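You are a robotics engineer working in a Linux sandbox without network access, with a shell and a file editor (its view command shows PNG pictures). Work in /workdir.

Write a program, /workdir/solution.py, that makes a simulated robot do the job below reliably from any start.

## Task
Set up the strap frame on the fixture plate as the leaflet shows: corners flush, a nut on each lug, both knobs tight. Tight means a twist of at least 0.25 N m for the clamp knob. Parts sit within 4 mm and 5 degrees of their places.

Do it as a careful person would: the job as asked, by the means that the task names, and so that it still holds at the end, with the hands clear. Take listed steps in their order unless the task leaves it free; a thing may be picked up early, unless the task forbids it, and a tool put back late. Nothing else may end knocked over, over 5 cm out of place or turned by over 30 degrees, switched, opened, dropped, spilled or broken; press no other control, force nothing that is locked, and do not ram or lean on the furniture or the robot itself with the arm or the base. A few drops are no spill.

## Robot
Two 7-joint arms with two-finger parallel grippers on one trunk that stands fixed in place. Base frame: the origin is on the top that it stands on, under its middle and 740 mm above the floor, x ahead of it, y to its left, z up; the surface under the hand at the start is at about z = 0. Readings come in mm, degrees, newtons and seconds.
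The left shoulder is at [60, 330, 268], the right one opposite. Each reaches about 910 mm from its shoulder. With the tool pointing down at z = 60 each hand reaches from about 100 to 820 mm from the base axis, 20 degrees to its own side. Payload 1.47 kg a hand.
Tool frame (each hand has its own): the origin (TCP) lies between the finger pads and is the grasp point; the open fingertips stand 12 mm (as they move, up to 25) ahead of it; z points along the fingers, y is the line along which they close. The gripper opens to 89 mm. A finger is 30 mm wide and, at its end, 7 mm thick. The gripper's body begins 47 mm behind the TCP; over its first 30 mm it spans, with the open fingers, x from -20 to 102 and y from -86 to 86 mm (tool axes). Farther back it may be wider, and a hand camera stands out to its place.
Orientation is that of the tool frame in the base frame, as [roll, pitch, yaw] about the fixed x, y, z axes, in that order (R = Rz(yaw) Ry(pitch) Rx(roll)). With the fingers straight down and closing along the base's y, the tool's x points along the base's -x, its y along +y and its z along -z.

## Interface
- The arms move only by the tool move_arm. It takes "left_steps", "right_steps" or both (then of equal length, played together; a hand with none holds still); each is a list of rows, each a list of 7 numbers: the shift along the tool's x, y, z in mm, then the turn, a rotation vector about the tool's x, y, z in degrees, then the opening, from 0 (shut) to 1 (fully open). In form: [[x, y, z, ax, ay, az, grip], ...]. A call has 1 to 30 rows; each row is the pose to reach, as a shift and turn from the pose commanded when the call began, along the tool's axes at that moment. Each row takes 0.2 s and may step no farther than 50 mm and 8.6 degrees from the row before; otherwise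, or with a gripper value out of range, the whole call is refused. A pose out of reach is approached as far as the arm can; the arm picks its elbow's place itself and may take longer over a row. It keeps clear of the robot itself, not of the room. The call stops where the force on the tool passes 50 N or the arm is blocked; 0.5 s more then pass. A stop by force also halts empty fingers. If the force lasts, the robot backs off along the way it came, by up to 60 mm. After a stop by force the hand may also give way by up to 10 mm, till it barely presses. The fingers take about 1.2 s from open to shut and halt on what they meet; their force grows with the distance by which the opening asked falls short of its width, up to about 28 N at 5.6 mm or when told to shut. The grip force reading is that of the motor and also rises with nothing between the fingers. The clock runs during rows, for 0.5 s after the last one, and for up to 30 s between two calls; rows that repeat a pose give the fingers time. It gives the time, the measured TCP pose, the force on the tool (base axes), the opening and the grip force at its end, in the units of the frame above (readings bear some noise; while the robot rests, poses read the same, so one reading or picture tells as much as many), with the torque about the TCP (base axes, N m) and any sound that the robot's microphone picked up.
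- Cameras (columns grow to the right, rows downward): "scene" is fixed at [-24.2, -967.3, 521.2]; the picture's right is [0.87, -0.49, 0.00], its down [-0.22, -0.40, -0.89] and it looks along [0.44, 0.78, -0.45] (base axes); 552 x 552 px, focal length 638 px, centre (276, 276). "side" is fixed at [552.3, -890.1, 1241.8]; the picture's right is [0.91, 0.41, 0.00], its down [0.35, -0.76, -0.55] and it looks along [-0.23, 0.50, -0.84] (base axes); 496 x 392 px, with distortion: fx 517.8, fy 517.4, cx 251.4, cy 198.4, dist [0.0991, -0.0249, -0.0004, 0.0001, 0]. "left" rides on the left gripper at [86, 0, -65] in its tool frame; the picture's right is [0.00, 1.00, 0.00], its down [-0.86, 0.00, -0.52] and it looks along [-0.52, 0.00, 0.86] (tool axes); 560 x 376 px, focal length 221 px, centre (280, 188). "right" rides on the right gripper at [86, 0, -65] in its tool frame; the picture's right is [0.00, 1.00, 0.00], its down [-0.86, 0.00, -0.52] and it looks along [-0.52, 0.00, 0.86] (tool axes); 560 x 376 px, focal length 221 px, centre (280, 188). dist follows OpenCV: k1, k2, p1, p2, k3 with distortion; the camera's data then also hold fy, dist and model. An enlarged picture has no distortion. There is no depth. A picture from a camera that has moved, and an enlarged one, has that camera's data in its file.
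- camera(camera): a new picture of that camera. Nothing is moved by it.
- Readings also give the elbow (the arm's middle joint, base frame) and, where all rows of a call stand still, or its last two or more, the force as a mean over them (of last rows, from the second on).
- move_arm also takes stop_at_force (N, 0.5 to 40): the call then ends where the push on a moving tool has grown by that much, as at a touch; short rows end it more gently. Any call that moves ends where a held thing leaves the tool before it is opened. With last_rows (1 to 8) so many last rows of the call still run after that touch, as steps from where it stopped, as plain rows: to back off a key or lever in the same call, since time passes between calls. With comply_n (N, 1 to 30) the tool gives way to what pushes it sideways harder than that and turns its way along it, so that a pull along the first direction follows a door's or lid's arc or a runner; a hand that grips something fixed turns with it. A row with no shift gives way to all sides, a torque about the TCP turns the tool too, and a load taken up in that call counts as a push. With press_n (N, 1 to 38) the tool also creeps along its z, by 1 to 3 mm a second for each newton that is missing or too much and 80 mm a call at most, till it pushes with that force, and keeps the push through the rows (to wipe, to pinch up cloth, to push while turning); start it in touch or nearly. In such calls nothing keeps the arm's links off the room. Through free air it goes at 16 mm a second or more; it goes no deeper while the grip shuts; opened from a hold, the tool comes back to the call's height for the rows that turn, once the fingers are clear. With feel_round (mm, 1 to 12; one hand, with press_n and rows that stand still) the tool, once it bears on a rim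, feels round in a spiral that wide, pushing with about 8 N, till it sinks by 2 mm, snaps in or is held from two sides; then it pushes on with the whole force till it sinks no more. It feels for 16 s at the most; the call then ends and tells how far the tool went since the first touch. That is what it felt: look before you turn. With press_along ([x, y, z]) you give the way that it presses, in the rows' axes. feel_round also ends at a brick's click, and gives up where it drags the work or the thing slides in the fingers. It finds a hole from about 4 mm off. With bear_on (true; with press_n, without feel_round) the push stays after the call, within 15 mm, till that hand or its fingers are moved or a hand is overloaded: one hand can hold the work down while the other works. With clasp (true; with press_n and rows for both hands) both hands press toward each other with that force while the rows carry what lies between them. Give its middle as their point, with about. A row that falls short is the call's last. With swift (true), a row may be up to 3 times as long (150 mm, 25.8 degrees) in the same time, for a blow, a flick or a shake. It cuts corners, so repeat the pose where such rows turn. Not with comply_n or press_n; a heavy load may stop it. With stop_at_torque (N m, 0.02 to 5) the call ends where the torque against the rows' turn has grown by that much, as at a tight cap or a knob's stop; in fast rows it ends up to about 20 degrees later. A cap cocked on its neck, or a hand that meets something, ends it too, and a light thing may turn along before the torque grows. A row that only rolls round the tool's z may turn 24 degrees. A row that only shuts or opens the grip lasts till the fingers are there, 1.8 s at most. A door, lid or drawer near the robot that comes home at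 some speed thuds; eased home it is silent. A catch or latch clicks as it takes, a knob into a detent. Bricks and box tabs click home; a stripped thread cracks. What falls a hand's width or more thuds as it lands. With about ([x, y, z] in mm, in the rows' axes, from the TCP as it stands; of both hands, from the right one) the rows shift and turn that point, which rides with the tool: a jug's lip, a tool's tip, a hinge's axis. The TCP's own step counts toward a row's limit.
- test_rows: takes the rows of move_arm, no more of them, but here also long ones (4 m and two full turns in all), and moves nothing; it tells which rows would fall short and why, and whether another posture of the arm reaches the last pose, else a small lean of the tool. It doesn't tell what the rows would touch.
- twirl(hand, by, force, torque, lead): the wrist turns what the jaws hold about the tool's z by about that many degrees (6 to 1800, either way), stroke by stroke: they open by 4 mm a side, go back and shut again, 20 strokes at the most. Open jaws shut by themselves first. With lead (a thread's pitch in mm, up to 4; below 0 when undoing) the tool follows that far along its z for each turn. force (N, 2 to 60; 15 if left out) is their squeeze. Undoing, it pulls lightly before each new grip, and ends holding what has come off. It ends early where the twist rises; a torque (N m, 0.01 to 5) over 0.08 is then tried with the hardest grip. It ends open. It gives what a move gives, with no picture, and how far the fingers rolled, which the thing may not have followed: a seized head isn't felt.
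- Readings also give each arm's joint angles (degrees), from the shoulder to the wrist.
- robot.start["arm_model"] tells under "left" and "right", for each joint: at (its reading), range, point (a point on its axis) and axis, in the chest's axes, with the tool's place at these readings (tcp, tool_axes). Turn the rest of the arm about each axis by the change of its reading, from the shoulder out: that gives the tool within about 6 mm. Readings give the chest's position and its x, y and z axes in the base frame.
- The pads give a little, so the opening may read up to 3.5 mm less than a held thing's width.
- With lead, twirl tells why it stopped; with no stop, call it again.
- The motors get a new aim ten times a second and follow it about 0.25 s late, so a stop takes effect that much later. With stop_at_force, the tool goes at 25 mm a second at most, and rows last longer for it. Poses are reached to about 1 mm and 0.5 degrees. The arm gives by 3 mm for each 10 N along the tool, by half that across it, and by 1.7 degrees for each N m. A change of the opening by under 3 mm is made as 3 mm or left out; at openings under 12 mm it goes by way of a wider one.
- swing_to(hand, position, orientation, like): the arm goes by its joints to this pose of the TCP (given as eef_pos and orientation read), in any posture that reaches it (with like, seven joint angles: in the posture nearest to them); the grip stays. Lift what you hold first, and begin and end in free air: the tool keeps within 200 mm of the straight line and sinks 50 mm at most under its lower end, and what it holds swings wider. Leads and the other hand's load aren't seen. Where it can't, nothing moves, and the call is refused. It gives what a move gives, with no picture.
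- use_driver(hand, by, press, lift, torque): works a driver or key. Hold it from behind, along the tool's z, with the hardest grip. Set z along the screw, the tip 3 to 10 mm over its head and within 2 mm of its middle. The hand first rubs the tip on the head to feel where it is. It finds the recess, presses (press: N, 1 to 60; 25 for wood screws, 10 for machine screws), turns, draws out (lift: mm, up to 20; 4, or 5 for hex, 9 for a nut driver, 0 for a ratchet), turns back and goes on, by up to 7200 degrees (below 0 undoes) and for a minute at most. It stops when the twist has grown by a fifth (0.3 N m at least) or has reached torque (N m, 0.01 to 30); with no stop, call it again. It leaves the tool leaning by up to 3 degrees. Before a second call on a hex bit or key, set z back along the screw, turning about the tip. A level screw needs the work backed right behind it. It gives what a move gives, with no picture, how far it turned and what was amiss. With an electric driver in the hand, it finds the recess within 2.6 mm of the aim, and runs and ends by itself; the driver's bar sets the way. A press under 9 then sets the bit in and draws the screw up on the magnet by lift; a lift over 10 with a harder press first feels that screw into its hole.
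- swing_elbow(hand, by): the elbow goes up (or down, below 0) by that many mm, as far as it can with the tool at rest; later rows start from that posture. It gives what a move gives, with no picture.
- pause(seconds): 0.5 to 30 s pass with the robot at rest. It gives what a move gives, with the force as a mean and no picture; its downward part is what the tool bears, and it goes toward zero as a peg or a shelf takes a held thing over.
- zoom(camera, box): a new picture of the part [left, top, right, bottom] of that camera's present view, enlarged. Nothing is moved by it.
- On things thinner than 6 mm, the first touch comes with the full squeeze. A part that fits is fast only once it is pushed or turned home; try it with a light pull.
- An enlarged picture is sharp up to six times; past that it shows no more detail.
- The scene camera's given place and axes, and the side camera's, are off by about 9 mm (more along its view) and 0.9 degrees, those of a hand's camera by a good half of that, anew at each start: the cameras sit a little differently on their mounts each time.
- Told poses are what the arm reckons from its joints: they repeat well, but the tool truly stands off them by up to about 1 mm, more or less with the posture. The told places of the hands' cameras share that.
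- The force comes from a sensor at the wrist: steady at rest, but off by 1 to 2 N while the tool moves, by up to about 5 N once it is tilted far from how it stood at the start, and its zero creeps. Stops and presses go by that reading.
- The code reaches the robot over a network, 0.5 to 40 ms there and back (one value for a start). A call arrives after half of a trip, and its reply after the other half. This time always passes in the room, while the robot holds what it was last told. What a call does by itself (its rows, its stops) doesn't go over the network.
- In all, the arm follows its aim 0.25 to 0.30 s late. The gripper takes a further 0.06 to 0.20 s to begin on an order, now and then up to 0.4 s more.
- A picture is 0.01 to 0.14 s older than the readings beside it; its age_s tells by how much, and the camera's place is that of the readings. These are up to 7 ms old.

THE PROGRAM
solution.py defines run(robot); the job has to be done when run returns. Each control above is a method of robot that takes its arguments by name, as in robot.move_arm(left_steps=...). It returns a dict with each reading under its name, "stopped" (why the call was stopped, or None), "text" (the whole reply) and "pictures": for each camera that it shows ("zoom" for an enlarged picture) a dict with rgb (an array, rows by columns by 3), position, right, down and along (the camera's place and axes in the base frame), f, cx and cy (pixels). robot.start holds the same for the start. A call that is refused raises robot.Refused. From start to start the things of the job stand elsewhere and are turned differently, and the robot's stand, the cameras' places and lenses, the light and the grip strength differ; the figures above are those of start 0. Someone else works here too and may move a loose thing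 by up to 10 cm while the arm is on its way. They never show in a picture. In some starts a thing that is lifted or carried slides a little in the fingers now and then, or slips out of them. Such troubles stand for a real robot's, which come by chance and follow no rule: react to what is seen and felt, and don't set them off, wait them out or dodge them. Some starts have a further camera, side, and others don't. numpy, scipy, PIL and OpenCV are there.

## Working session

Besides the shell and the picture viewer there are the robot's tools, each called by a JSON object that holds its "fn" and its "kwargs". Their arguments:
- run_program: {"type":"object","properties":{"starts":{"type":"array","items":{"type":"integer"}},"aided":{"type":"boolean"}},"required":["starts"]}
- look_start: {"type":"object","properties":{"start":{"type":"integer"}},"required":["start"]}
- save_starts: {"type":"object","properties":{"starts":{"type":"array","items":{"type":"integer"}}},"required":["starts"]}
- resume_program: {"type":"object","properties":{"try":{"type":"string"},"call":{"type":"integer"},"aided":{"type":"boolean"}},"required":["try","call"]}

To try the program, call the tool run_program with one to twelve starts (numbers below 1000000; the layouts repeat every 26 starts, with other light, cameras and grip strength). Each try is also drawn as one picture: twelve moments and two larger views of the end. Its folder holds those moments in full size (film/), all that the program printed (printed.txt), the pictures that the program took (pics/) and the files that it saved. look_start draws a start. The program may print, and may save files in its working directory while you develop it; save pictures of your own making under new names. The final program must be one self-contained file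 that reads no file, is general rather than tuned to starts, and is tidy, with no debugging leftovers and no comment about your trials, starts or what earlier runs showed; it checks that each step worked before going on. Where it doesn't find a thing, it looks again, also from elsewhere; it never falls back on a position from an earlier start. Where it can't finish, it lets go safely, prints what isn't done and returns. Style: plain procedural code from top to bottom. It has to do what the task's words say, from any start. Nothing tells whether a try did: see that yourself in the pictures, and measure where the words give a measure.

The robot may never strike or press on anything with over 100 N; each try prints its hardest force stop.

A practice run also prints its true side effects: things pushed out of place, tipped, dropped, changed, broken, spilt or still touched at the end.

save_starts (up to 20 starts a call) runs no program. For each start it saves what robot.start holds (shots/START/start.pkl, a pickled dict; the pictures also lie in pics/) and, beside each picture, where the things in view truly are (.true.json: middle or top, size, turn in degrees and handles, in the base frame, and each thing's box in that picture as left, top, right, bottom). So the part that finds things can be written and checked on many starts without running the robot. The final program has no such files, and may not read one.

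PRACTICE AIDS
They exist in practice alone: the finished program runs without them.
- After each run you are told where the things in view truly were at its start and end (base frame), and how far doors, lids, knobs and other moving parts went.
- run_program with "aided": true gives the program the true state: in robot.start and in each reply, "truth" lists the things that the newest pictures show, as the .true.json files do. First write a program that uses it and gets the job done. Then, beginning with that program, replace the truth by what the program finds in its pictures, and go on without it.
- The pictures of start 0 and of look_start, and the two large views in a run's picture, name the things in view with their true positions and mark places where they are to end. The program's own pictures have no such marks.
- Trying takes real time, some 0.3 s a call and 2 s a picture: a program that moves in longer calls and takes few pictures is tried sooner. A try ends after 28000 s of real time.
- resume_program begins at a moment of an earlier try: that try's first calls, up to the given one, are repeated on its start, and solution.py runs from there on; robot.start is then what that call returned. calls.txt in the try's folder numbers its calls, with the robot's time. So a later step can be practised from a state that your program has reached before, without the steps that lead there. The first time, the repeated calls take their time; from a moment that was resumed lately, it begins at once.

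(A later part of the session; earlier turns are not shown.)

```bash
cd /workdir; cat dev/p3_arm.py
```

```text
# ---------------------------------------------------------------- the arms' reach and room

SIDES = {'left': 1, 'right': -1}
FULL_OPENING = 89
HIGH = 150


def chain(hand, angles):
    """For rows of joint angles: the tool's poses, and a point and the axis of each joint."""
    model, n = job.robot.start['arm_model'][hand], len(angles)
    axes, place = np.tile(np.eye(3), (n, 1, 1)), np.tile(job.robot.start['chest position'], (n, 1))
    points, hinges = [], []
    for point, hinge, change in zip(np.array(model['point']), np.array(model['axis']), (angles - model['at']).T):
        points.append(axes @ point + place)
        hinges.append(axes @ hinge)
        axes = axes @ turn(np.outer(change, hinge / norm(hinge)))
        place = points[-1] - axes @ point
    poses = np.tile(np.eye(4), (n, 1, 1))
    poses[:, :3, :3], poses[:, :3, 3] = axes @ np.transpose(model['tool_axes']), axes @ model['tcp'] + place
    return poses, np.stack(points, 1), np.stack(hinges, 1)


def shoulder(hand):
    return np.add(job.robot.start['chest position'], job.robot.start['arm_model'][hand]['point'][0])


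def postures(hand, poses, seeds=None):
    """Joint angles with the elbow up for tool poses, and how far each keeps from its ends (below 0: out of reach)."""
    model, poses = job.robot.start['arm_model'][hand], np.array(poses)
    low, high = (np.array(model['range']) + (4, -4)).T
    angles = seeds
    if seeds is None:
        angles = np.tile((0.0, -10, 0, 50, 0, 60, 0), (len(poses), 1))
        angles[:, 0] = heading((poses[:, :3, 3] - 150 * poses[:, :3, 2] - shoulder(hand)).T) * model['axis'][0][2]
        reached, _, hinges = chain(hand, angles)
        have, want = reached[:, :3, 1], poses[:, :3, 1]
        angles[:, 6] = heading(((have * want).sum(1), (np.cross(have, want) * hinges[:, 6]).sum(1)))
    for k in range(45):
        reached, points, hinges = chain(hand, angles)
        miss = np.hstack([(poses - reached)[:, :3, 3] / 300,
                          np.radians(rotvec_of(poses[:, :3, :3] @ reached[:, :3, :3].transpose(0, 2, 1)))])
        rates = np.concatenate([np.cross(hinges, reached[:, None, :3, 3] - points) / 300, hinges], 2)
        solve = rates @ inv(rates.transpose(0, 2, 1) @ rates + 1e-3 * np.eye(6))
        ease = 0.3 * (np.clip(angles, low + 15, high - 15) - angles) - angles * (0, 0, 0.15, 0, 0.05, 0, 0)
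        ease = np.radians(ease) * (k < 35)
        step = np.degrees(np.einsum('nij,nj->ni', solve, miss - np.einsum('nij,ni->nj', rates, ease)) + ease)
        angles = np.clip(angles + step / np.maximum(1, np.abs(step).max(1, keepdims=True) / 15), low, high)
    room = np.minimum(angles - low, high - angles).min(1)
    return angles, np.where((norm(miss, axis=1) < 0.003) & links_clear(hand, reached, points), room, -1)


def links_clear(hand, poses, points):
    """Whether the forearm, the wrist and the camera keep off the bench, the other arm and the tall things."""
    wrist = [points[:, 6], poses[:, :3] @ (0, 0, -260, 1)]
    links = np.concatenate([np.linspace(points[:, 3], points[:, 4], 6), wrist])
    other, = (shoulder(name)[:2] for name in SIDES if name != hand)
    clear = ((links[..., 2] > 110) & (norm((links[..., :2] - other) / (210, 165), axis=2) > 1)).all(0)
    clear &= norm(((poses @ job.lens[hand]['mount'][:, 3])[:, :2] - other) / (160, 125), axis=1) > 1
    for thing in job.things:
        if thing['kind'] in ('leaflet', 'stand', 'wall'):
            clear &= (depth_in(thing, links) < -65).all(0)
    return clear


def all_but(*left_out):
    return without(job.things, *left_out)


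def obstacles(*left_out):
    points = np.vstack([skin_points(thing) for thing in all_but(*left_out)])
    return by_y(points[points[:, 2] > 1])


def clearance(T, boxes, points, bench=0):
    """The least distance of boxes that ride on a pose from points, sorted by y, and from the bench, up to 30."""
    boxes = np.array(boxes)
    middles, halves = boxes.mean(1), (boxes[:, 1] - boxes[:, 0]) / 2
    centres, spans = apply(T, middles), halves @ np.abs(T[:3, :3].T)
    low, high = (centres - spans).min(0), (centres + spans).max(0)
    least = min(30, low[2] - bench)
    if least > 0:
        points = points[slice(*np.searchsorted(points[:, 1], (low[1] - least, high[1] + least)))]
        local = apply(inv(T), points[((points > low - least) & (points < high + least)).all(1)])
        local = local[((local > boxes.min((0, 1)) - least) & (local < boxes.max((0, 1)) + least)).all(1)]
        outside = np.maximum(np.abs(local - middles[:, None]) - halves[:, None], 0)
        least = min(least, np.sqrt(np.einsum('ijk,ijk->ij', outside, outside).min(initial=1e6)))
    return least


def hand_room(hand, T, points):
    """The clearance of a hand at a pose, with its present opening and with what it holds."""
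    width = job.reading[hand + '_grip_width']
    room = clearance(T, finger_boxes(width, width) + BODY_BOXES, points)
    if job.held:
        room = min(room, clearance(T @ job.held['in_hand'], [SHAPES[job.held['kind']]['bounds']], points))
    return room


# ---------------------------------------------------------------- moving

def call(control, **arguments):
    reply = getattr(job.robot, control)(**arguments)
    job.reading.update(reply)
    return reply


def tool(hand):
    axes = Rotation.from_euler('xyz', job.reading[hand + '_orientation'], degrees=True).as_matrix()
    return pose(job.reading[hand + '_eef_pos'], axes)


def rows_through(hand, poses, step=45):
    rows, last = [], job.aim[hand]
    for T in poses:
        shift, twist = (T - last)[:3, 3], rotvec_of(T[:3, :3] @ last[:3, :3].T)
        n = int(max(norm(shift) / step, norm(twist) / 8)) + 1
        for part in np.arange(1, n + 1) / n:
            row = inv(job.aim[hand]) @ pose(last[:3, 3] + part * shift, turn(part * twist) @ last[:3, :3])
            rows.append([*row[:3, 3], *rotvec_of(row[:3, :3]), job.opening[hand] / FULL_OPENING])
        last = T
    return {hand + '_steps': np.array(rows).tolist()}


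def settle(hand, T, reply):
    """Notes where a move has left the hand and checks that it still has its load. Tells whether it got there."""
    distance, angle = apart(tool(hand), T)
    arrived = not reply['stopped'] and distance < 2.5 and angle < 2
    job.aim[hand] = T if arrived else tool(hand)
    if job.held:
        job.held['pose'] = tool(hand) @ job.held['in_hand']
        if job.reading[hand + '_grip_width'] < max(job.held['width'] - 4.5, 0.6) or 'left the' in str(reply['stopped']):
            load, job.held = job.held, None
            load['sure'] = 0
            raise Trouble(f"the {load['kind']} has slipped out of the fingers")
    return arrived


def move(hand, *poses, step=45, **options):
    return settle(hand, poses[-1], call('move_arm', **rows_through(hand, poses, step), **options))


def feel(hand, T, force):
    """Goes slowly to a pose, or till the hand or its load touches something."""
    start, way = job.aim[hand][:3, 3], (T - job.aim[hand])[:3, 3]
    arrived = move(hand, T, step=max(2.5, norm(way) / 25), stop_at_force=force)
    if not arrived:
        job.aim[hand] = pose(start + way * ((tool(hand)[:3, 3] - start) @ way) / (way @ way), T[:3, :3])
    return arrived


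def centre_on(hand, T):
    """Takes out what the joints fall short of a pose, sideways."""
    for _ in range(3):
        miss = (T - tool(hand))[:2, 3]
        if norm(miss) < 0.45 or not feel(hand, flat(*miss) @ job.aim[hand], 6):
            return


def set_grip(hand, width):
    job.opening[hand] = min(width, FULL_OPENING)
    move(hand, job.aim[hand])


def swing(hand, T, angles):
    orientation = Rotation.from_matrix(T[:3, :3]).as_euler('xyz', degrees=True)
    reply = call('swing_to', hand=hand, position=T[:3, 3].tolist(), orientation=orientation.tolist(),
                 like=angles.tolist())
    call('pause', seconds=0.5)
    return settle(hand, T, reply)


def clear_swing(hand, start, end, points):
    """Poses and joint angles along a swing between two postures. None if something is in its way."""
    path = np.linspace(start, end, 12 * (int(abs(end[0] - start[0]) / 65) + 1) + 1)
    poses, joints, _ = chain(hand, path)
    fouls = ~links_clear(hand, poses, joints)
    if fouls[fouls.argmin():].any():
        return None
    gaps = [hand_room(hand, P, points) for P in poses]
    if min(gaps) < min(22, gaps[0] - 3, gaps[-1] - 3) or min(gaps[2:]) <= 0:
        return None
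    return list(zip(poses[12:-1:12], path[12:-1:12]))


def aloft(hand, T, part):
    """The pose that lies this part of the way from T to the open space over the bench, fingers down."""
    out = (np.clip(T[0, 3], 290, 400), T[1, 3]) - shoulder(hand)[:2]
    place = (*shoulder(hand)[:2] + out / norm(out) * np.clip(norm(out), 320, 540), 350)
    righting = np.degrees(np.cross(T[:3, 2], (0, 0, -1)))
    return pose(T[:3, 3] + part * (place - T[:3, 3]), turn(part * righting) @ T[:3, :3])


def route_to(hand, T, by_open_space):
    """The poses and joint angles of the fewest swings that take a hand to a pose. None if there is no way."""
    here, points, legs = tool(hand), obstacles(job.held), {}
    out = T[:2, 3] + here[:2, 3] - 2 * shoulder(hand)[:2]
    stops = [here, raised(here, 90), aloft(hand, here, 0.45), aloft(hand, here, 1),
             pose((*shoulder(hand)[:2] + 380 * out / norm(out), 350), hand_axes(heading(out) + 180, 0)),
             aloft(hand, T, 1), aloft(hand, T, 0.45), raised(T, 90), T]
    angles, room = postures(hand, stops)
    angles[0] = job.reading[hand + '_joint angles']

    def leg(a, b):
        if (a, b) not in legs:
            legs[a, b] = clear_swing(hand, angles[a], angles[b], points) if min(room[b], room[8]) >= 0 else None
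        return legs[a, b]

    for between in (picked for n in range(6) for picked in combinations(range(1, 8), n)):
        route = list(zip((0, *between), (*between, 8)))
        if (not by_open_space or {3, 5} <= set(between)) and all(leg(a, b) is not None for a, b in route):
            return [stop for a, b in route for stop in leg(a, b) + [(stops[b], angles[b])]]
    return None


def travel(hand, T):
    """Takes a hand through free air to a pose. Tells whether it got there."""
    for by_open_space in (False, True):
        route = route_to(hand, T, by_open_space)
        try:
            return bool(route) and all(swing(hand, *stop) for stop in route)
        except job.robot.Refused:
            continue
    return False


def overhead(T):
    """The pose in free air from which a hand comes down to T."""
    rise, back = max(0, HIGH - T[2, 3]), -T[:2, 2]
    return flat(*back * 0.6 * rise * min(1, 0.5 / max(norm(back), 0.01))) @ backed(T, rise)


def rise(hand):
    """Straight up off the work, then on into free air."""
    T = job.aim[hand]
    if T[2, 3] < 120:
        move(hand, backed(T, min(50, HIGH - T[2, 3])), overhead(T), step=25)


def park(hand):
    rise(hand)
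    set_grip(hand, 0)
    side = SIDES[hand]
    rest = pose(shoulder(hand) + (0, side * 440, -8), hand_axes(-10 * side, 0))
    if not (travel(hand, rest) or travel(hand, rest)):
        raise Trouble(f'the {hand} arm has no way to its rest')


def use(hand):
    """Gives this hand the bench; the other one waits at its side."""
    for other in job.out - {hand}:
        park(other)
    job.out = {hand}


# ---------------------------------------------------------------- looking

def zoom(hand, corners):
    return job.robot.zoom(camera=hand, box=[float(value) for value in corners])['pictures']['zoom']


def view_of(hand, picture):
    return make_view(picture, hand, tool(hand), job.reading[hand + '_grip_width'])


def wide_view(hand):
    return view_of(hand, zoom(hand, (0, 0, *job.lens[hand]['size'])))


def panorama(hand):
    """The whole view at twice the size, joined from four enlarged pictures."""
    wide, (w, h) = wide_view(hand)['rgb'], job.lens[hand]['size'] // 2
    corners = [(x, y) for y in (0, h) for x in (0, w)]
    pictures = [zoom(hand, (x, y, x + w, y + h)) for x, y in corners]
    tiles = [cv2.convertScaleAbs(picture['rgb'], alpha=wide[y:y + h, x:x + w].mean() / picture['rgb'].mean())
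             for picture, (x, y) in zip(pictures, corners)]
    return view_of(hand, dict(pictures[0], rgb=np.vstack([np.hstack(tiles[:2]), np.hstack(tiles[2:])])))


def close_view(hand, thing, margin=8):
    """An enlarged picture of a thing and the margin round it."""
    lens = dict(job.lens[hand], eye=tool(hand) @ job.lens[hand]['mount'] @ job.camera_fix[hand])
    corners = apply(thing['pose'], SHAPES[thing['kind']]['corners'])
    uv = pixels(lens, box(*np.transpose([corners.min(0) - margin, corners.max(0) + margin])))
    low, high = np.clip(uv.min(0), 0, lens['size']), np.clip(uv.max(0), 0, lens['size'])
    half = lens['size'] / 2 * np.clip(((high - low) / lens['size']).max(), 0.2, 1)
    middle = np.clip((low + high) / 2, half, lens['size'] - half)
    return view_of(hand, zoom(hand, (*middle - half, *middle + half)))


def look_from(hand, eye, yaw, tilt):
    """Brings the camera to a place, or to the nearest one that it can take. Tells whether it got there."""
    out = np.subtract(eye[:2], shoulder(hand)[:2])
    poses, points = [], obstacles()
    for lift, least in ((0, 250), (0, 330), (70, 330)):
        for aside in (0, 20, -20, 40, -40):
            axes = hand_axes(yaw + aside, tilt)
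            place = (*shoulder(hand)[:2] + out / norm(out) * max(norm(out), least), eye[2] + lift)
            poses.append(pose(place - axes @ job.lens[hand]['mount'][:3, 3], axes))
    usable = [T for T, room in zip(poses, postures(hand, poses)[1])
              if room > 6 and T[2, 3] > 120 and hand_room(hand, T, points) > 25]
    return any(travel(hand, T) for T in usable[:3])


def look_round(hand, point, distance, take, stops=((45, 25), (140, 5), (225, 22), (310, 5))):
    """Views of a point from several sides."""
    use(hand)
    rise(hand)
    set_grip(hand, 0)
    views = []
    for side, tilt in stops:
        yaw = heading(point - shoulder(hand)) + side
        if look_from(hand, point - distance * hand_axes(yaw, tilt) @ (-0.42, 0, 0.91), yaw, tilt):
            views.append(take(hand))
    return views


def look_over_side(hand, aside=0):
    """Views of this hand's half of the bench."""
    use(hand)
    rise(hand)
    set_grip(hand, 0)
    views, middle = [], job.things[0]['pose'][1, 3]
    for x, y, yaw, tilt in ((300, 170, 0, 38), (300, 470, 0, 38), (450, 440, 180, 27), (400, 160, 180, 27)):
        if look_from(hand, (x, middle + SIDES[hand] * (y - aside), 400), yaw + aside, tilt):
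            views.append(panorama(hand))
    return views
```

```bash
cd /workdir; sed -n 1,400p dev/p4_job.py
```

```text
# ---------------------------------------------------------------- taking stock

def parts():
    return [thing for thing in job.things if thing['kind'] in HOLDS]


def loose(kind=None):
    return [thing for thing in parts() if 'step' not in thing and kind in (None, thing['kind'])]


def missing(kind):
    return sum(step[0] == kind for step in PLAN) - sum(thing['kind'] == kind for thing in job.things)


def plate_pose():
    return job.things[0]['pose']


def on_plate(thing, margin=15):
    return (np.abs(apply(inv(plate_pose()), middle_of(thing))[:2]) < (100 + margin, 150 + margin)).all()


def open_steps():
    return [step for step in range(len(PLAN)) if not any(thing.get('step') == step for thing in job.things)]


def nearest_twin(thing, goal):
    return min(twins(thing['kind'], goal), key=lambda T: apart(T, thing['pose'])[1])


def misfit(thing, goal):
    """How far a part is from a goal and, unless it is round, by what angle."""
    distance, angle = apart(thing['pose'], nearest_twin(thing, goal))
    return distance, angle * (thing['kind'] in MOVABLE)


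def nearly_home(thing, goal):
    """Whether a part is on its seat, or a knob on its stud, so that it need not be lifted."""
    kind, shift = thing['kind'], (thing['pose'] - goal)[:3, 3]
    if kind == 'knob':
        return norm(shift[:2]) < 5 and lean(thing['pose']) < 12
    close = np.less(misfit(thing, goal), (12, 9)).all() if 'tube' in kind else norm(shift[:2]) < 4
    return close and -3 < shift[2] < (12 if kind == 'nut' else 2.5) and lean(thing['pose']) < 3


def home_of(thing):
    """The open step at whose place a loose part nearly is. None if there is none."""
    return next((step for step in open_steps()
                 if PLAN[step][0] == thing['kind'] and nearly_home(thing, plate_pose() @ PLAN[step][1])), None)


def get_ready(robot):
    job.__dict__.update(robot=robot, reading=dict(robot.start), held=None, out=set(SIDES), refused=[], mishaps=[],
                        camera_fix={hand: np.eye(4) for hand in SIDES}, opening=dict.fromkeys(SIDES, 0), surveys=0,
                        shaken=False, unfound=0, bare=None, table_tint={}, plate={}, lens={},
                        things=[dict(kind='stand', pose=flat(0, 0))])
    job.aim = {hand: tool(hand) for hand in SIDES}
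    for hand in SIDES:
        view = view_of(hand, robot.start['pictures'][hand])
        job.lens[hand] = dict(f=view['f'], centre=view['centre'], size=view['size'],
                              mount=inv(tool(hand)) @ view['told'])
        job.things.append(dict(kind='column', pose=flat(*shoulder(hand)[:2])))
    for hand in SIDES:
        move(hand, raised(job.aim[hand], max(1, 330 - job.aim[hand][2, 3])))


def find_plate():
    for hand, eye, yaw in (('left', (330, 20, 480), 0), ('right', (330, -150, 480), -20),
                           ('left', (400, 250, 480), 180), ('right', (400, -250, 480), 180)):
        use(hand)
        if look_from(hand, eye, yaw, 25):
            view = wide_view(hand)
            learn_table_tint(view)
            plate = spot_plate(view)
            if plate is not None:
                job.things[:0] = [dict(kind=kind, pose=plate) for kind in ('plate', 'plate fittings', 'wall')]
                return
    raise Trouble('the fixture plate is not to be seen')


def first_survey():
    """Calibrates both cameras on the plate and finds what stands on the bench."""
    views = []
    for hand in sorted(SIDES, key=lambda hand: hand not in job.out):
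        plate = plate_pose()
        far = look_over_side(hand)
        if not far:
            raise Trouble(f'the {hand} camera cannot be brought over the bench')
        learn_table_tint(far[0])
        if not views:
            job.things += find_leaflet(far, plate, job.things)
        job.plate[hand] = calibrate(look_round(hand, plate[:3, 3], 215, wide_view) + far, plate)
        job.things[0]['pose'] = job.things[1]['pose'] = np.mean(list(job.plate.values()), axis=0)
        views += far
    job.things = [thing for thing in job.things if thing['kind'] != 'leaflet']
    job.things += find_leaflet(views, plate_pose(), job.things)
    for kind in ('rack', 'rail'):
        job.things += find(views, kind, 1, job.things, around(plate_pose()[:3, 3], 440))
    map_bench(views)


def plate_seen(hand, views):
    """The plate's pose as this hand sees it now; that takes out the arm's own error."""
    T, share = fit(views, 'plate', job.plate[hand], (2, 2, 1.5, 0.3, 0.3, 0.4), job.things[1:], rounds=2)
    return T if share > 0.4 else job.plate[hand]


def inspect(views, thing, goal, reach):
    """The pose at which views show a part, at or near its place, and the share of its outline that they show."""
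    kind = thing['kind']
    if 'tube' in kind:
        trials = [(goal, (r, r, 0, 0, 0, 100 * r / SHAPES[kind]['radius'])) for r in {2, reach}]
    else:
        yaws = (0, 20, -20) if WAYS[kind][0].period == 60 else (0,)
        trials = [(goal @ flat(0, 0, 0, yaw), (0.7, 0.7, 5, 0, 0, min(10, 3 * reach))) for yaw in yaws]
    return max((fit(views, kind, *trial, all_but(thing)) for trial in trials), key=lambda found: found[1])


def within(thing, region):
    return all(low < value < high for value, (low, high) in zip(middle_of(thing), region))


def still_there(views, thing, plate):
    """Checks a part against new views and notes where it is now. A fitted one that has shifted is loose again."""
    others, skin = all_but(thing), skin_points(thing)[::5]
    views = [view for view in best_views(views, thing, others) if in_sight(view, skin, others).mean() > 0.35]
    if len(views) < 2:
        return True
    if 'step' not in thing:
        thing.update(examine(views, thing['kind'], thing['pose'], others))
        return thing['sure'] > 0.3
    goal = plate @ PLAN[thing['step']][1]
    seen = dict(thing, pose=inspect(views, thing, goal, 8)[0])
    sure = own_share(views, seen, others)
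    if sure > 0.25 and np.greater(misfit(seen, goal), (2.7, 3.5)).any():
        del thing['step']
        thing.update(pose=seen['pose'], sure=sure, checked=sure > 0.45 and nearly_home(seen, goal))
    return sure > 0.12


def add_missing(views, region, last_seen):
    """Looks for the parts that are not on the list: where they were, where they fit, and all over a region."""
    for kind in (kind for kind in WAYS if kind in HOLDS and missing(kind)):
        seats = [place for name, place in PLAN if name == kind]
        if 'pin' in kind:
            seats = [flat(x, y, seats[0][2, 3]) for x, y in HOLES]
        guesses = [dict(kind=kind, pose=plate_pose() @ place) for place in seats] + list(last_seen)
        guesses = [thing['pose'] for thing in guesses if thing['kind'] == kind and within(thing, region)
                   and colour_share(views, thing, job.things) > 0.2]
        job.things += find(views, kind, missing(kind), job.things, region, guesses)


def take_stock(views, region, last_seen=()):
    """Brings the list of the parts in a region up to date."""
    if not views:
        raise Trouble('no camera can be brought to look at the work')
    listed, closest = [thing for thing in parts() if within(thing, region)], best_views(views, job.things[0], ())
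    plate = plate_seen(closest[0]['hand'], closest) if closest else plate_pose()
    add_missing(views, region, last_seen)
    while gone := [thing for thing in listed if not still_there(views, thing, plate)]:
        job.things, listed, last_seen = all_but(*gone), without(listed, *gone), [*last_seen, *gone]
        add_missing(views, region, last_seen)


def map_bench(views):
    """Finds all loose parts anew, what else stands on the bench, and where it is bare."""
    last_seen = loose()
    job.things = [thing for thing in all_but(*last_seen) if thing['kind'] != 'clutter']
    take_stock(views, (BENCH[0], around(plate_pose()[:3, 3], 750 if job.surveys else 600)[1]), last_seen)
    job.things += find_clutter(views, job.things)
    xs, ys = (np.arange(low, high, 5.0) for low, high in BENCH)
    job.bare = np.nan_to_num(from_above(views, 'table', xs, ys, 0)).max(0) > 0.5


def nearest_hand(point):
    return min(SIDES, key=lambda hand: abs(norm((point - shoulder(hand))[:2]) - 380) - 80 * (hand in job.out))


def look_round_plate():
    middle = plate_pose()[:3, 3]
    return look_round(nearest_hand(middle), middle, 240, panorama)


def survey():
    """Looks over the whole bench again, from other places than before."""
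    job.surveys += 1
    hands = sorted(SIDES, key=lambda hand: hand not in job.out)
    views = [view for hand in hands for view in look_over_side(hand, (0, 35, -35)[job.surveys % 3])]
    map_bench(views + look_round_plate())
    job.unfound = len(PLAN) - len(parts())


def review():
    """Makes sure that the fitted parts are still in their places."""
    if len(open_steps()) < len(PLAN):
        take_stock(look_round_plate(), around(plate_pose()[:3, 3], 240))
    job.shaken = False


def look_for(thing, reach):
    """Takes stock of what is within reach of a thing's last place."""
    point, job.things = np.array((*middle_of(thing)[:2], 10)), all_but(thing)
    views = look_round(nearest_hand(point), point, 200 + 0.6 * reach, panorama)
    if len(views) > 1 or not thing['sure']:
        take_stock(views, around(point, reach + SHAPES[thing['kind']]['radius']), [thing])
    else:
        job.things.append(thing)
    for other in loose():
        if reach < 100 and within(other, around(point, reach)):
            other['checked'] = True


def doubtful(thing):
    return not thing.get('checked') and (thing['sure'] < 0.5 or lean(thing['pose']) > 1 or on_plate(thing))


def mishaps_at(thing):
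    return sum(norm((T[:3, 3] - middle_of(thing))[:2]) < SHAPES[thing['kind']]['radius'] + 15 for T in job.mishaps)


def choose(step):
    """The loose part to take for a step. A doubtful one gets a closer look, a missing one a new survey."""
    kind, surveys = PLAN[step][0], 0
    for _ in range(12):
        thing = max((thing for thing in loose(kind) if home_of(thing) in (None, step)), default=None,
                    key=lambda thing: 3 * (home_of(thing) == step) + on_plate(thing) + min(thing['sure'], 0.6)
                    + thing['sure'] / 100 - lean(thing['pose']) / 500 - 0.2 * mishaps_at(thing))
        if not thing and surveys == 2:
            break
        if not thing or mishaps_at(thing) % 4 == 3 and not surveys:
            survey()
            surveys += 1
        elif doubtful(thing):
            look_for(thing, 40)
        else:
            return thing
    raise Hopeless(f'no {kind} is to be found')


# ---------------------------------------------------------------- planning a grip

def spaced(axis, offsets, height):
    return [(0, 0, height) + side * offset * axis for offset in offsets for side in (1, -1)[:1 + (offset > 0)]]


# For each kind, the ways to hold it, the best first: the line on which the fingers close, its width there,
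# how far the tips may reach past the point that they take, and such points.
X, Y, Z = np.eye(3)
HOLDS = {
    'stop pin': [(Y, 25, (11, 7, 4), spaced(Z, (0, 7), 28)), (Z, 42, (9, 4), [21 * Z])],
    'locating pin': [(Y, 8, (10, 6, 2.5), spaced(Z, (0, 6), 32)), (Y, 15.7, (6, 3), [8 * Z]),
                     (turn((0, 9.7, 0)) @ Z, 48.5, (4, 2), [24 * Z - 2 * X])],
    'long tube': [(Y, 25, (7, 2, -4, -7.5), spaced(X, (0, 22, 44, 66, 85), 12.5))],
    'short tube': [(Y, 25, (7, 2, -4, -7.5), spaced(X, (0, 13, 26), 12.5)), (X, 72, (9, 2), [12.5 * Z]),
                   (Z, 25, (7, 2), spaced(X, (0, 26), 12.5))],
    'lug': [(X, 58, (4.5, 3, 1.5), spaced(Y, (0, 12), 3)), (Y, 40, (4.5, 3, 1.5), spaced(X, (0, 18), 3)),
            (Z, 6, (6, 3), spaced(X, (21,), 3) + spaced(Y, (13,), 3))],
    'nut': [(Y, 17, (2.4, 1.2, 4.2), [4.5 * Z]), (X, 19.6, (4.2, 2), [4.5 * Z]), (Z, 9, (7, 3), [4.5 * Z])],
    'bar': [(Y, 22, (4.2, 1.5, -1), spaced(X, (0, 18, 36, 50), 5)), (Z, 10, (8, 3), spaced(X, (0, 25, 50), 5))],
    'washer': [(Y, 28, (4.5, 2.3, 1.2), [2.3 * Z]), (Z, 4.6, (6, 3), [2.3 * Z + 9 * X])],
    'knob': [(Y, 39, (9, 4), [20 * Z]), (Y, 18.8, (6, 3), [6 * Z]), (Z, 27.5, (8, 4), [14 * Z])],
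}
RELEASES = np.array([hand_axes(0, tilt) @ turn((roll, 0, 0)) for roll in (0, 35, -35) for tilt in range(-42, 63)])


def twins(kind, T):
    """The poses in which a kind is the same to the fingers as in T."""
    if WAYS[kind][0].period > 1 and kind != 'knob':
        return [T @ flat(0, 0, 0, yaw) for yaw in range(0, 360, WAYS[kind][0].period)]
    first = heading(T[2, :2]) if lean(T) % 180 > 5 else 0
    return [T @ flat(0, 0, 0, first + yaw) for yaw in range(0, 360, 15)]


def downward(options, grip, weight):
    """Of a thing's (cost, pose) options, those at which the hand comes from above, with the cost of its lean."""
    tools = np.array([T for _, T in options]).reshape(-1, 4, 4) @ grip
    leans, rolls = lean(-tools), np.abs(tools[:, 2, 1])
    return [(options[k][0] + weight * (leans[k] + 60 * rolls[k]), options[k][1])
            for k in np.flatnonzero((leans < 66) & (rolls < 0.6) & (tools[:, 2, 0] > -0.8))]


def aims(thing):
    """The ways in which a hand can meet a thing as it lies, the best first."""
    starts, found = [(0, T) for T in twins(thing['kind'], thing['pose'])], []
    for rank, (line, width, depths, points) in enumerate(HOLDS[thing['kind']]):
        for axes in [turn(side * 90 * np.cross(Y, line)) for side in (1, -1)[:1 + (line[2] > 0)]]:
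            for point in points:
                for tilt in range(-180, 180, 6):
                    grip = pose(point, axes @ hand_axes(0, tilt)) @ flat(0, 0, -finger_reach(width))
                    picks = downward(starts, grip, 1 / 15)
                    if picks:
                        found.append(SimpleNamespace(cost=1.5 * rank + norm(point - points[0]) / 18, grip=grip,
                                                     width=width, depths=depths, picks=picks))
    return sorted(found, key=lambda aim: aim.cost + min(cost for cost, _ in aim.picks))


def grips(kind, aim, shifts):
    """Tool poses in a kind's own frame, with the thing deeper or shallower and more or less off the pads' middle."""
    fingers, own = finger_boxes(aim.width + 2.6, aim.width + 14), by_y(SHAPES[kind]['skin'])
    for cost, shift, depth in sorted((0.5 * k + (shift / 8) ** 2, shift, depth)
                                     for shift in shifts for k, depth in enumerate(aim.depths)):
        grip = aim.grip @ flat(shift, 0, depth)
        if clearance(grip, fingers, own, -np.inf) > 0 and clearance(grip, BODY_BOXES, own, -np.inf) > 4:
            yield cost, grip


def room_at(at, width, points):
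    """The cost of coming down to a pose and how far the fingers can open there. None if there is no room."""
    for cost, gap in ((0, 7), (0.6, 3.5)):
        fingers = finger_boxes(width, width + 2 * gap)
        for height in (1.6, 12, 30, 50, None):
            P = backed(at, height) if height else overhead(at)
            finger_room = clearance(P, fingers, points)
            body_room = clearance(P, BODY_BOXES, points) if finger_room >= 1.5 else 0
            if body_room < 6:
                break
            cost += 0.5 / finger_room + 2 * (1 / body_room - 1 / 30)
        else:
            return cost, width + 2 * gap
    return None


def roomiest(options, grip, width, points, hovers=(0,)):
    """The best option at which the hand has room, if need be with the thing hovering over it. Or None."""
    best = None
    for cost, T in sorted(options, key=lambda option: option[0]):
        if best and cost > best.cost - 0.7:
            break
        for hover in hovers:
            room = room_at(raised(T, hover) @ grip, width, points)
            if room:
                if not best or cost + room[0] + hover / 8 < best.cost:
                    best = SimpleNamespace(cost=cost + room[0] + hover / 8, pose=T, hover=hover, opening=room[1])
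                break
    return best


def reachable(hand, options, grip):
    """The options that the arm can come down to, with the arm's strain added to their cost."""
    options = [(cost, T) for cost, T in options
               if not any(who == hand and np.less(apart(T @ grip, P), (25, 14)).all() for who, P in job.refused)]
    if not options:
        return []
    poses = np.array([T @ grip for _, T in options])
    above, room_above = postures(hand, [overhead(P) for P in poses])
    below, room = postures(hand, poses, above)
    room, reach = np.minimum(room, room_above), norm(poses[:, :2, 3] - shoulder(hand)[:2], axis=1)
    strain = ramp(room, 25, 5) + ramp(reach, 450, 750)
    strain += np.abs(above[:, 6]) / 900 + np.abs(below[:, [2, 4]]).sum(1) / 120
    strain += [sum(np.less(apart(P, failed), (15, 20)).all() for failed in job.mishaps) for P in poses]
    return [(cost + extra, T) for (cost, T), extra, spare in zip(options, strain, room) if spare > 3]


def plan_move(thing, goals_for, centred=False):
    """The best hand and grip to take a thing and set it at one of the goals. None if there is none."""
    points, best = obstacles(thing), None
    for aim in aims(thing):
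        if best and aim.cost + min(cost for cost, _ in aim.picks) > best.cost - 1.5:
            break
        goals = {hand: downward(goals_for(hand, aim.grip), aim.grip, 1 / 30) for hand in SIDES}
        if not any(goals.values()) or centred and not (aim.cost == 0 and lean(-aim.grip) < 1):
            continue
        variants = list(grips(thing['kind'], aim, (0,) if centred else (0, 5, -5, 9, -9, 12, -12)))
        if not any(room_at(T @ grip, aim.width, points) for _, grip in variants for _, T in aim.picks):
            continue
        for hand in SIDES:
            picks = goals[hand] and reachable(hand, aim.picks, variants[0][1])
            places = picks and reachable(hand, goals[hand], variants[0][1])
            for extra, grip in variants if places else ():
                cost = aim.cost + extra + 0.2 * (hand not in job.out)
                if best and cost + min(cost for cost, _ in picks) > best.cost - 0.8:
                    break
                pick = roomiest(picks, grip, aim.width, points)
                place = pick and roomiest(places, grip, aim.width, points, (0, 2.5))
                if place and (not best or cost + pick.cost + place.cost < best.cost):
                    best = SimpleNamespace(cost=cost + pick.cost + place.cost, hand=hand, grip=grip,
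                                           width=aim.width, pick=pick, place=place)
    return best


def free_spots(thing, hand):
    """Bare places on the bench that are handy for an arm, and not far from a thing or from the plate."""
    xs, ys = (np.arange(low, high, 5.0) for low, high in BENCH)
    room = 5 * cv2.distanceTransform(np.uint8(job.bare & (relief(all_but(thing), xs, ys) == 0)), cv2.DIST_L2, 5)
    away, reach, from_plate = (np.hypot(xs[:, None] - x, ys - y)
                               for x, y, _ in (middle_of(thing), shoulder(hand), plate_pose()[:3, 3]))
    worth = (np.minimum(room, SHAPES[thing['kind']]['radius'] + 60) - 0.04 * (away + from_plate)
             - 0.4 * np.abs(reach - np.clip(reach, 340, 540)) - 0.5 * np.maximum(130 - xs, 0)[:, None])
    worth, spots = np.float32(np.where((room < 35) | (from_plate > 470) | (away < 50), -np.inf, worth)), []
    for T in job.mishaps:
        worth[np.hypot(xs[:, None] - T[0, 3], ys - T[1, 3]) < 50] -= 30
    while len(spots) < 4 and np.isfinite(worth.max()):
        i, j = np.unravel_index(worth.argmax(), worth.shape)
        spots.append((0.02 * (100 - worth[i, j]), xs[i], ys[j]))
        cv2.circle(worth, (int(j), int(i)), 18, -np.inf, -1)
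    return spots
```

```bash
cd /workdir; sed -n 400,760p dev/p4_job.py
```

```text
def handy_spots(spots, way, points):
    """Of the spots for a thing on its side, those at which a hand can come from its top to stand it up."""
    handy = []
    for tilt in (62, -36):
        axes = hand_axes(heading(way.pose[:, 2]) + 180 * (tilt < 0), tilt)
        grip = pose((*10 * way.pose[:2, 2], 14), axes) @ flat(0, 0, -25)
        roomy = [(cost, spot) for cost, spot in spots if room_at(spot @ grip, 30, points)]
        handy += [option for hand in SIDES for option in reachable(hand, roomy, grip)]
    return list({id(spot): (cost, spot) for cost, spot in sorted(handy, key=lambda option: -option[0])}.values())


def rests(thing, way):
    """The goals, for a hand and a grip, of setting a thing on the bench so that it falls into a way."""
    corners, middle, bounds = (SHAPES[thing['kind']][name] for name in ('corners', 'middle', 'bounds'))
    points, on_side, spots = obstacles(thing), 45 < lean(way.pose) < 135, {}
    for hand in SIDES:
        places = [(cost, flat(x, y, 0, yaw)) for cost, x, y in free_spots(thing, hand) for yaw in range(0, 360, 30)]
        places = [(cost, spot) for cost, spot in places if clearance(spot @ way.pose, [bounds], points, -np.inf) > 15]
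        spots[hand] = handy_spots(places, way, points) if on_side else places

    def goals_for(hand, grip):
        leans, axis, goals = RELEASES @ grip[:3, :3].T, 2 * on_side, []
        off, strain = np.abs(lean(leans) - lean(way.pose)), lean(-RELEASES) + 60 * np.abs(RELEASES[:, 2, 1])
        for k in {np.where(off <= most, strain, 999).argmin() for most in (0.6, way.slack / 2, way.slack)
                  if off.min() <= most}:
            axes = turn((0, 0, heading(way.pose[:, axis]) - heading(leans[k][:, axis]))) @ leans[k]
            rest = pose((*-axes[:2] @ middle, -(corners @ axes[2]).min()), axes)
            goals += [(cost + 3 * off[k] / way.slack, spot @ rest) for cost, spot in spots[hand]]
        return goals

    return goals_for


def plan_set_down(thing):
    """A way to set a thing on the bench where it is easier to take: upright, or as near to that as can be."""
    plans = (plan_move(thing, rests(thing, way)) for way in WAYS[thing['kind']] if way.slack)
    return next((plan for plan in plans if plan), None)


# ---------------------------------------------------------------- taking and setting down

def come_over(hand, T):
    """Brings a hand into free air over a pose, and makes sure that it can go down to it."""
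    use(hand)
    rise(hand)
    if not (travel(hand, overhead(T))
            and 'short' not in job.robot.test_rows(**rows_through(hand, [backed(T, 50), T]))['text']):
        job.refused.append((hand, T))
        raise Trouble(f'the {hand} arm does not reach there')


def lost(thing, why, T=None):
    """Notes that a thing has to be looked for, and the pose at which that came out."""
    job.mishaps.append(thing['pose'] if T is None else T)
    thing['sure'] = 0
    return Trouble(why)


def sight(hand, thing, start, spread):
    """Corrects a lying thing's pose from a new picture. Gives its twin pose start, corrected likewise."""
    kind, others, view = thing['kind'], all_but(thing), close_view(hand, thing, 6 + 2 * spread)
    sway = min(15, 70 * spread / SHAPES[kind]['radius'])
    T, share = fit([view], kind, thing['pose'], (spread, spread, 0, 0, 0, sway), others)
    if spread > 2:
        moved, better = fit([view], kind, T, (22, 22, 0, 0, 0, 2 * sway), others, rounds=6)
        T, share = (moved, better) if better > share + 0.1 else (T, share)
    if share < (0.3 if colour_share([view], dict(thing, pose=T), others) > 0.15 else 0.5):
        raise lost(thing, f'the {kind} is not where it was')
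    corrected, thing['pose'] = T @ inv(thing['pose']) @ start, T
    spins = len(twins(kind, T)) > 6 and lean(T) % 180 < 5
    return pose(corrected[:3, 3], (start if spins else corrected)[:3, :3])


def take(thing, plan):
    """From overhead, grips a thing as planned."""
    hand, kind, wide = plan.hand, thing['kind'], max(plan.pick.opening, 45)
    set_grip(hand, wide)
    start = sight(hand, thing, plan.pick.pose, 5)
    if apart(start, plan.pick.pose)[0] > 8:
        raise lost(thing, f'the {kind} has been moved', plan.pick.pose @ plan.grip)
    boxes, points = finger_boxes(wide, wide) + BODY_BOXES, obstacles()
    height = next((up for up in range(25, 95, 5) if clearance(backed(start @ plan.grip, up), boxes, points) > 11), 95)
    move(hand, backed(start @ plan.grip, height))
    at, closer = start @ plan.grip, sight(hand, thing, start, 2) @ plan.grip
    at = pose(at[:3, 3] + at[:3, 1] * apply(inv(at), closer[:3, 3])[1], closer[:3, :3])
    job.opening[hand] = plan.pick.opening
    move(hand, backed(at, height), backed(at, height))
    feel(hand, at, 4)
    if tool(hand)[2, 3] - at[2, 3] > 2.5:
        raise lost(thing, f'the fingers met something on their way down to the {kind}', at)
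    set_grip(hand, 0)
    if not max(plan.width - 4.5, 0.6) < job.reading[hand + '_grip_width'] < plan.width + 3:
        set_grip(hand, plan.pick.opening)
        raise lost(thing, f'the fingers did not close on the {kind}', at)
    off_x, _, off_z = apply(inv(tool(hand)), at[:3, 3])
    thing.update(in_hand=flat(off_x, 0, off_z) @ inv(plan.grip), width=plan.width)
    thing['pose'], job.held = tool(hand) @ thing['in_hand'], thing


def pick_up(thing, plan):
    come_over(plan.hand, plan.pick.pose @ plan.grip)
    take(thing, plan)
    rise(plan.hand)


def check_hold(hand):
    """Looks at how the load sits in the fingers. Tells whether it is clearly seen there."""
    thing, at = job.held, tool(hand)
    kind, others, view = thing['kind'], all_but(thing), close_view(hand, thing, 12)
    T, share = fit([view], kind, thing['pose'], (2.5, 1.5, 1, 0.5, 0.5, 0.5), others, at[:3, :3])
    sway = min(12, 400 / SHAPES[kind]['radius'])
    slid, better = fit([view], kind, T, (6, 0.5, 7, 0.3, sway, 0.3), others, at[:3, :3], 5)
    if better > share + 0.12:
        T, share = slid, better
    if share > 0.3:
        thing.update(pose=T, in_hand=inv(at) @ T)
    return share > 0.3


def let_go(hand, opening):
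    job.held = None
    set_grip(hand, opening)
    rise(hand)


def set_down(hand, place):
    """Sets the load on the bench."""
    thing = job.held
    come_over(hand, place.pose @ inv(thing['in_hand']))
    seen = check_hold(hand)
    at = place.pose @ inv(thing['in_hand'])
    if seen:
        move(hand, backed(at, 50), backed(at, 12), step=25)
    feel(hand, backed(at, -4), 3)
    level = seen and lean(place.pose) < 1
    thing.update(pose=pose(np.append(thing['pose'][:2, 3], place.pose[2, 3]), place.pose[:3, :3]),
                 sure=0.6 if level else 0.4, checked=False)
    let_go(hand, place.opening)


def free_hand():
    """Sets down what the hand still holds."""
    thing, (hand,) = job.held, job.out
    rise(hand)
    grip = inv(thing['in_hand'])
    for way in WAYS[thing['kind']]:
        goals = way.slack and reachable(hand, downward(rests(thing, way)(hand, grip), grip, 1 / 30), grip)
        place = goals and roomiest(goals, grip, thing['width'], obstacles(thing), (0, 2.5, 8))
        if place:
            return set_down(hand, place)
    feel(hand, raised(job.aim[hand], -job.aim[hand][2, 3]), 3)
    thing['sure'] = 0
    let_go(hand, thing['width'] + 12)


def cover_of(thing):
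    """A part that keeps this one from being lifted. None if there is none."""
    for other in near(thing, parts(), 20):
        counts = [(depth_in(other, skin_points(thing) + up * Z) > 1.5).sum() for up in (0, 4, 8, 14, 20)]
        if max(counts) > 2 * counts[0] + 8:
            return other
    return None


def gap_between(thing, other):
    return -depth_in(other, skin_points(thing)).max()


def set_aside(thing):
    """Moves a part to where it is easier to take, or else one that lies on it or hems it in."""
    neighbours = [other for other in near(thing, parts(), 25) if gap_between(thing, other) < 25]
    neighbours.sort(key=lambda other: 50 * bool(cover_of(other)) + 25 * ('step' in other) + gap_between(thing, other))
    for mover in [thing] + neighbours:
        for _ in range(3):
            mover = cover_of(mover) or mover
        if 'step' not in mover and doubtful(mover):
            return look_for(mover, 40)
        plan = None if mover['kind'] == 'knob' and 'step' in mover else plan_set_down(mover)
        if plan:
            mover.pop('step', None)
            job.mishaps.append(mover['pose'])
            pick_up(mover, plan)
            return set_down(plan.hand, plan.place)
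    raise lost(thing, f"there is no way to grip the {thing['kind']}")


# ---------------------------------------------------------------- fitting the parts

# How far over its seat a part meets what guides it.
LEAD_IN = {'stop pin': 12, 'locating pin': 14, 'long tube': 30, 'short tube': 25, 'lug': PIN_TOP,
           'nut': PIN_TOP - 6, 'bar': STUD_TOP - 25, 'washer': STUD_TOP - 35, 'knob': STUD_TOP - 40}

# For parts that go down between others: the shifts, lengthwise and outward, at which to try to pass them.
SIDESTEPS = {'long tube': ((0, -2), (0, -4), (0, -6)),
             'short tube': ((0, 0), (1.5, 0), (-1.5, 0), (3, 0), (-3, 0)),
             'lug': ((0, 1.2), (0, 2.4), (0, 0), (2, 1.5), (-2, 1.5))}
MOVABLE = ('long tube', 'short tube', 'lug', 'nut', 'bar')
SEATED = 5.5
TIGHT = 0.4


def over(hand, T):
    return tool(hand)[2, 3] - T[2, 3]


def lower(hand, T, force):
    """Straight down to just under the height of a pose. Tells whether the hand got about that far."""
    feel(hand, raised(job.aim[hand], T[2, 3] - 2 - job.aim[hand][2, 3]), force)
    return over(hand, T) < SEATED


def seat(hand, place):
    """Lowers the load into its place on the plate."""
    thing, kind = job.held, job.held['kind']
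    lead, outward = LEAD_IN[kind], np.sign(place[:3, 1] @ place[:3, 3])
    come_over(hand, raised(job.plate[hand] @ place, lead) @ inv(thing['in_hand']))
    goal = plate_seen(hand, [wide_view(hand)]) @ place
    if not check_hold(hand) or kind == 'knob' and (lean(-thing['in_hand']) > 4 or abs(thing['in_hand'][0, 3]) > 3):
        raise Trouble(f'the {kind} has shifted in the fingers')
    move(hand, raised(goal, lead + 22) @ inv(thing['in_hand']), step=25)
    for along, aside in SIDESTEPS.get(kind, [(0, 0)] * 3):
        check_hold(hand)
        at, beside = (goal @ flat(along, outward * shift) @ inv(thing['in_hand']) for shift in (0, aside))
        feel(hand, raised(beside, lead + 4), 6)
        centre_on(hand, beside)
        if kind == 'knob':
            lower(hand, at, 6)
            return
        if kind not in SIDESTEPS:
            if not lower(hand, at, 7):
                move(hand, job.aim[hand], press_n=14, feel_round=4, press_along=(-job.aim[hand][2, :3]).tolist())
        elif lower(hand, raised(at, 11 if kind == 'lug' else 4), 7):
            centre_on(hand, at)
            lower(hand, at, 8)
        if over(hand, at) < SEATED:
            return
        move(hand, raised(job.aim[hand], lead + 12 - over(hand, at)), step=10)
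    raise Trouble(f'the {kind} does not go into its place')


def slide_home(thing, plan, place):
    """Takes a part that is nearly home and brings it there."""
    hand = plan.hand
    come_over(hand, plan.pick.pose @ plan.grip)
    goal = plate_seen(hand, [wide_view(hand)]) @ place
    take(thing, plan)
    if thing['kind'] in MOVABLE:
        home = nearest_twin(thing, goal) @ inv(thing['in_hand'])
        feel(hand, raised(home, over(hand, home) + 1), 8)
        centre_on(hand, home)
        lower(hand, raised(home, 1), 8)


def screw_down(hand, lowest):
    """Runs the knob in the fingers down its stud. Tells whether it has become tight."""
    job.held = None
    for _ in range(5):
        reply = call('twirl', hand=hand, by=1800, force=25, torque=TIGHT, lead=1.5)
        job.aim[hand] = tool(hand)
        if reply['stopped'] or tool(hand)[2, 3] < lowest:
            break
    return 'rose to the torque' in str(reply['stopped'])


def fit_part(step):
    """One go at a step: it fits a part, brings one home that is nearly there, or makes way for that."""
    kind, place = PLAN[step]
    thing, goal = choose(step), plate_pose() @ place
    if step != open_steps()[0]:
        return
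    for other in without(loose(), thing):
        if home_of(other) is None and (on_plate(other, 0) or gap_between(dict(kind=kind, pose=goal), other) < 3):
            return set_aside(other)
    there = nearly_home(thing, goal)
    goals = [(0, T) for T in twins(kind, thing['pose'] if there else goal)]
    plan = (there or not cover_of(thing)) and plan_move(thing, lambda hand, grip: goals, centred=kind == 'knob')
    if not plan:
        if there and kind == 'knob':
            raise lost(thing, 'the knob on its stud is out of reach')
        return set_aside(thing)
    hand = plan.hand
    if there:
        slide_home(thing, plan, place)
    else:
        pick_up(thing, plan)
        seat(hand, raised(inv(plate_pose()) @ plan.place.pose, plan.place.hover))
    tight = kind != 'knob' or screw_down(hand, (goal @ plan.grip)[2, 3] - 4)
    let_go(hand, plan.place.opening)

    thing['pose'] = goal = plate_seen(hand, [wide_view(hand)]) @ place
    thing['pose'], share = inspect([close_view(hand, thing, 10)], thing, goal, 3)
    if share < 0.35:
        raise lost(thing, f'the {kind} is not to be seen in its place')
    thing['goes'] = thing.get('goes', 0) + 1
    limits = (2.6, 3.4) if thing['goes'] > 2 else (1.3 if 'tube' in kind else 2.6, 2)
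    if tight and np.less(misfit(thing, goal), limits).all():
        thing.update(step=step, pose=plate_pose() @ place)
    else:
        thing.update(sure=0.6, checked=nearly_home(thing, goal))


def complete(last):
    """Works on, in order, till all steps up to this one are done."""
    why = 'a part does not stay in its place'
    for _ in range(30):
        try:
            if job.held:
                free_hand()
            while astray := [thing for thing in loose() if not thing['sure']]:
                look_for(astray[0], 170)
            if job.shaken:
                review()
            if len(PLAN) - len(parts()) > job.unfound:
                survey()
            if min(open_steps(), default=len(PLAN)) > last:
                return
            fit_part(open_steps()[0])
        except (Trouble, job.robot.Refused) as trouble:
            why, job.shaken = trouble, True
            print(f'Trying again: {why}.')
    raise Hopeless(why)


def run(robot):
    try:
        get_ready(robot)
        find_plate()
        first_survey()
        for step, (kind, _) in enumerate(PLAN):
            job.shaken = kind in ('bar', 'knob') and kind != PLAN[step - 1][0]
            complete(step)
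        job.shaken = True
        complete(len(PLAN) - 1)
    except (Hopeless, Trouble, robot.Refused) as trouble:
        print(f'Stopped: {trouble}.')
    for hand in job.out:
        try:
            if job.held:
                free_hand()
            park(hand)
        except (Trouble, robot.Refused) as trouble:
            print(f'Not cleared away: {trouble}.')
    left = [PLAN[step][0] for step in open_steps()]
    print(f"Not in place: {', '.join(left)}." if left else 'The frame is set up and both knobs are tight.')
```

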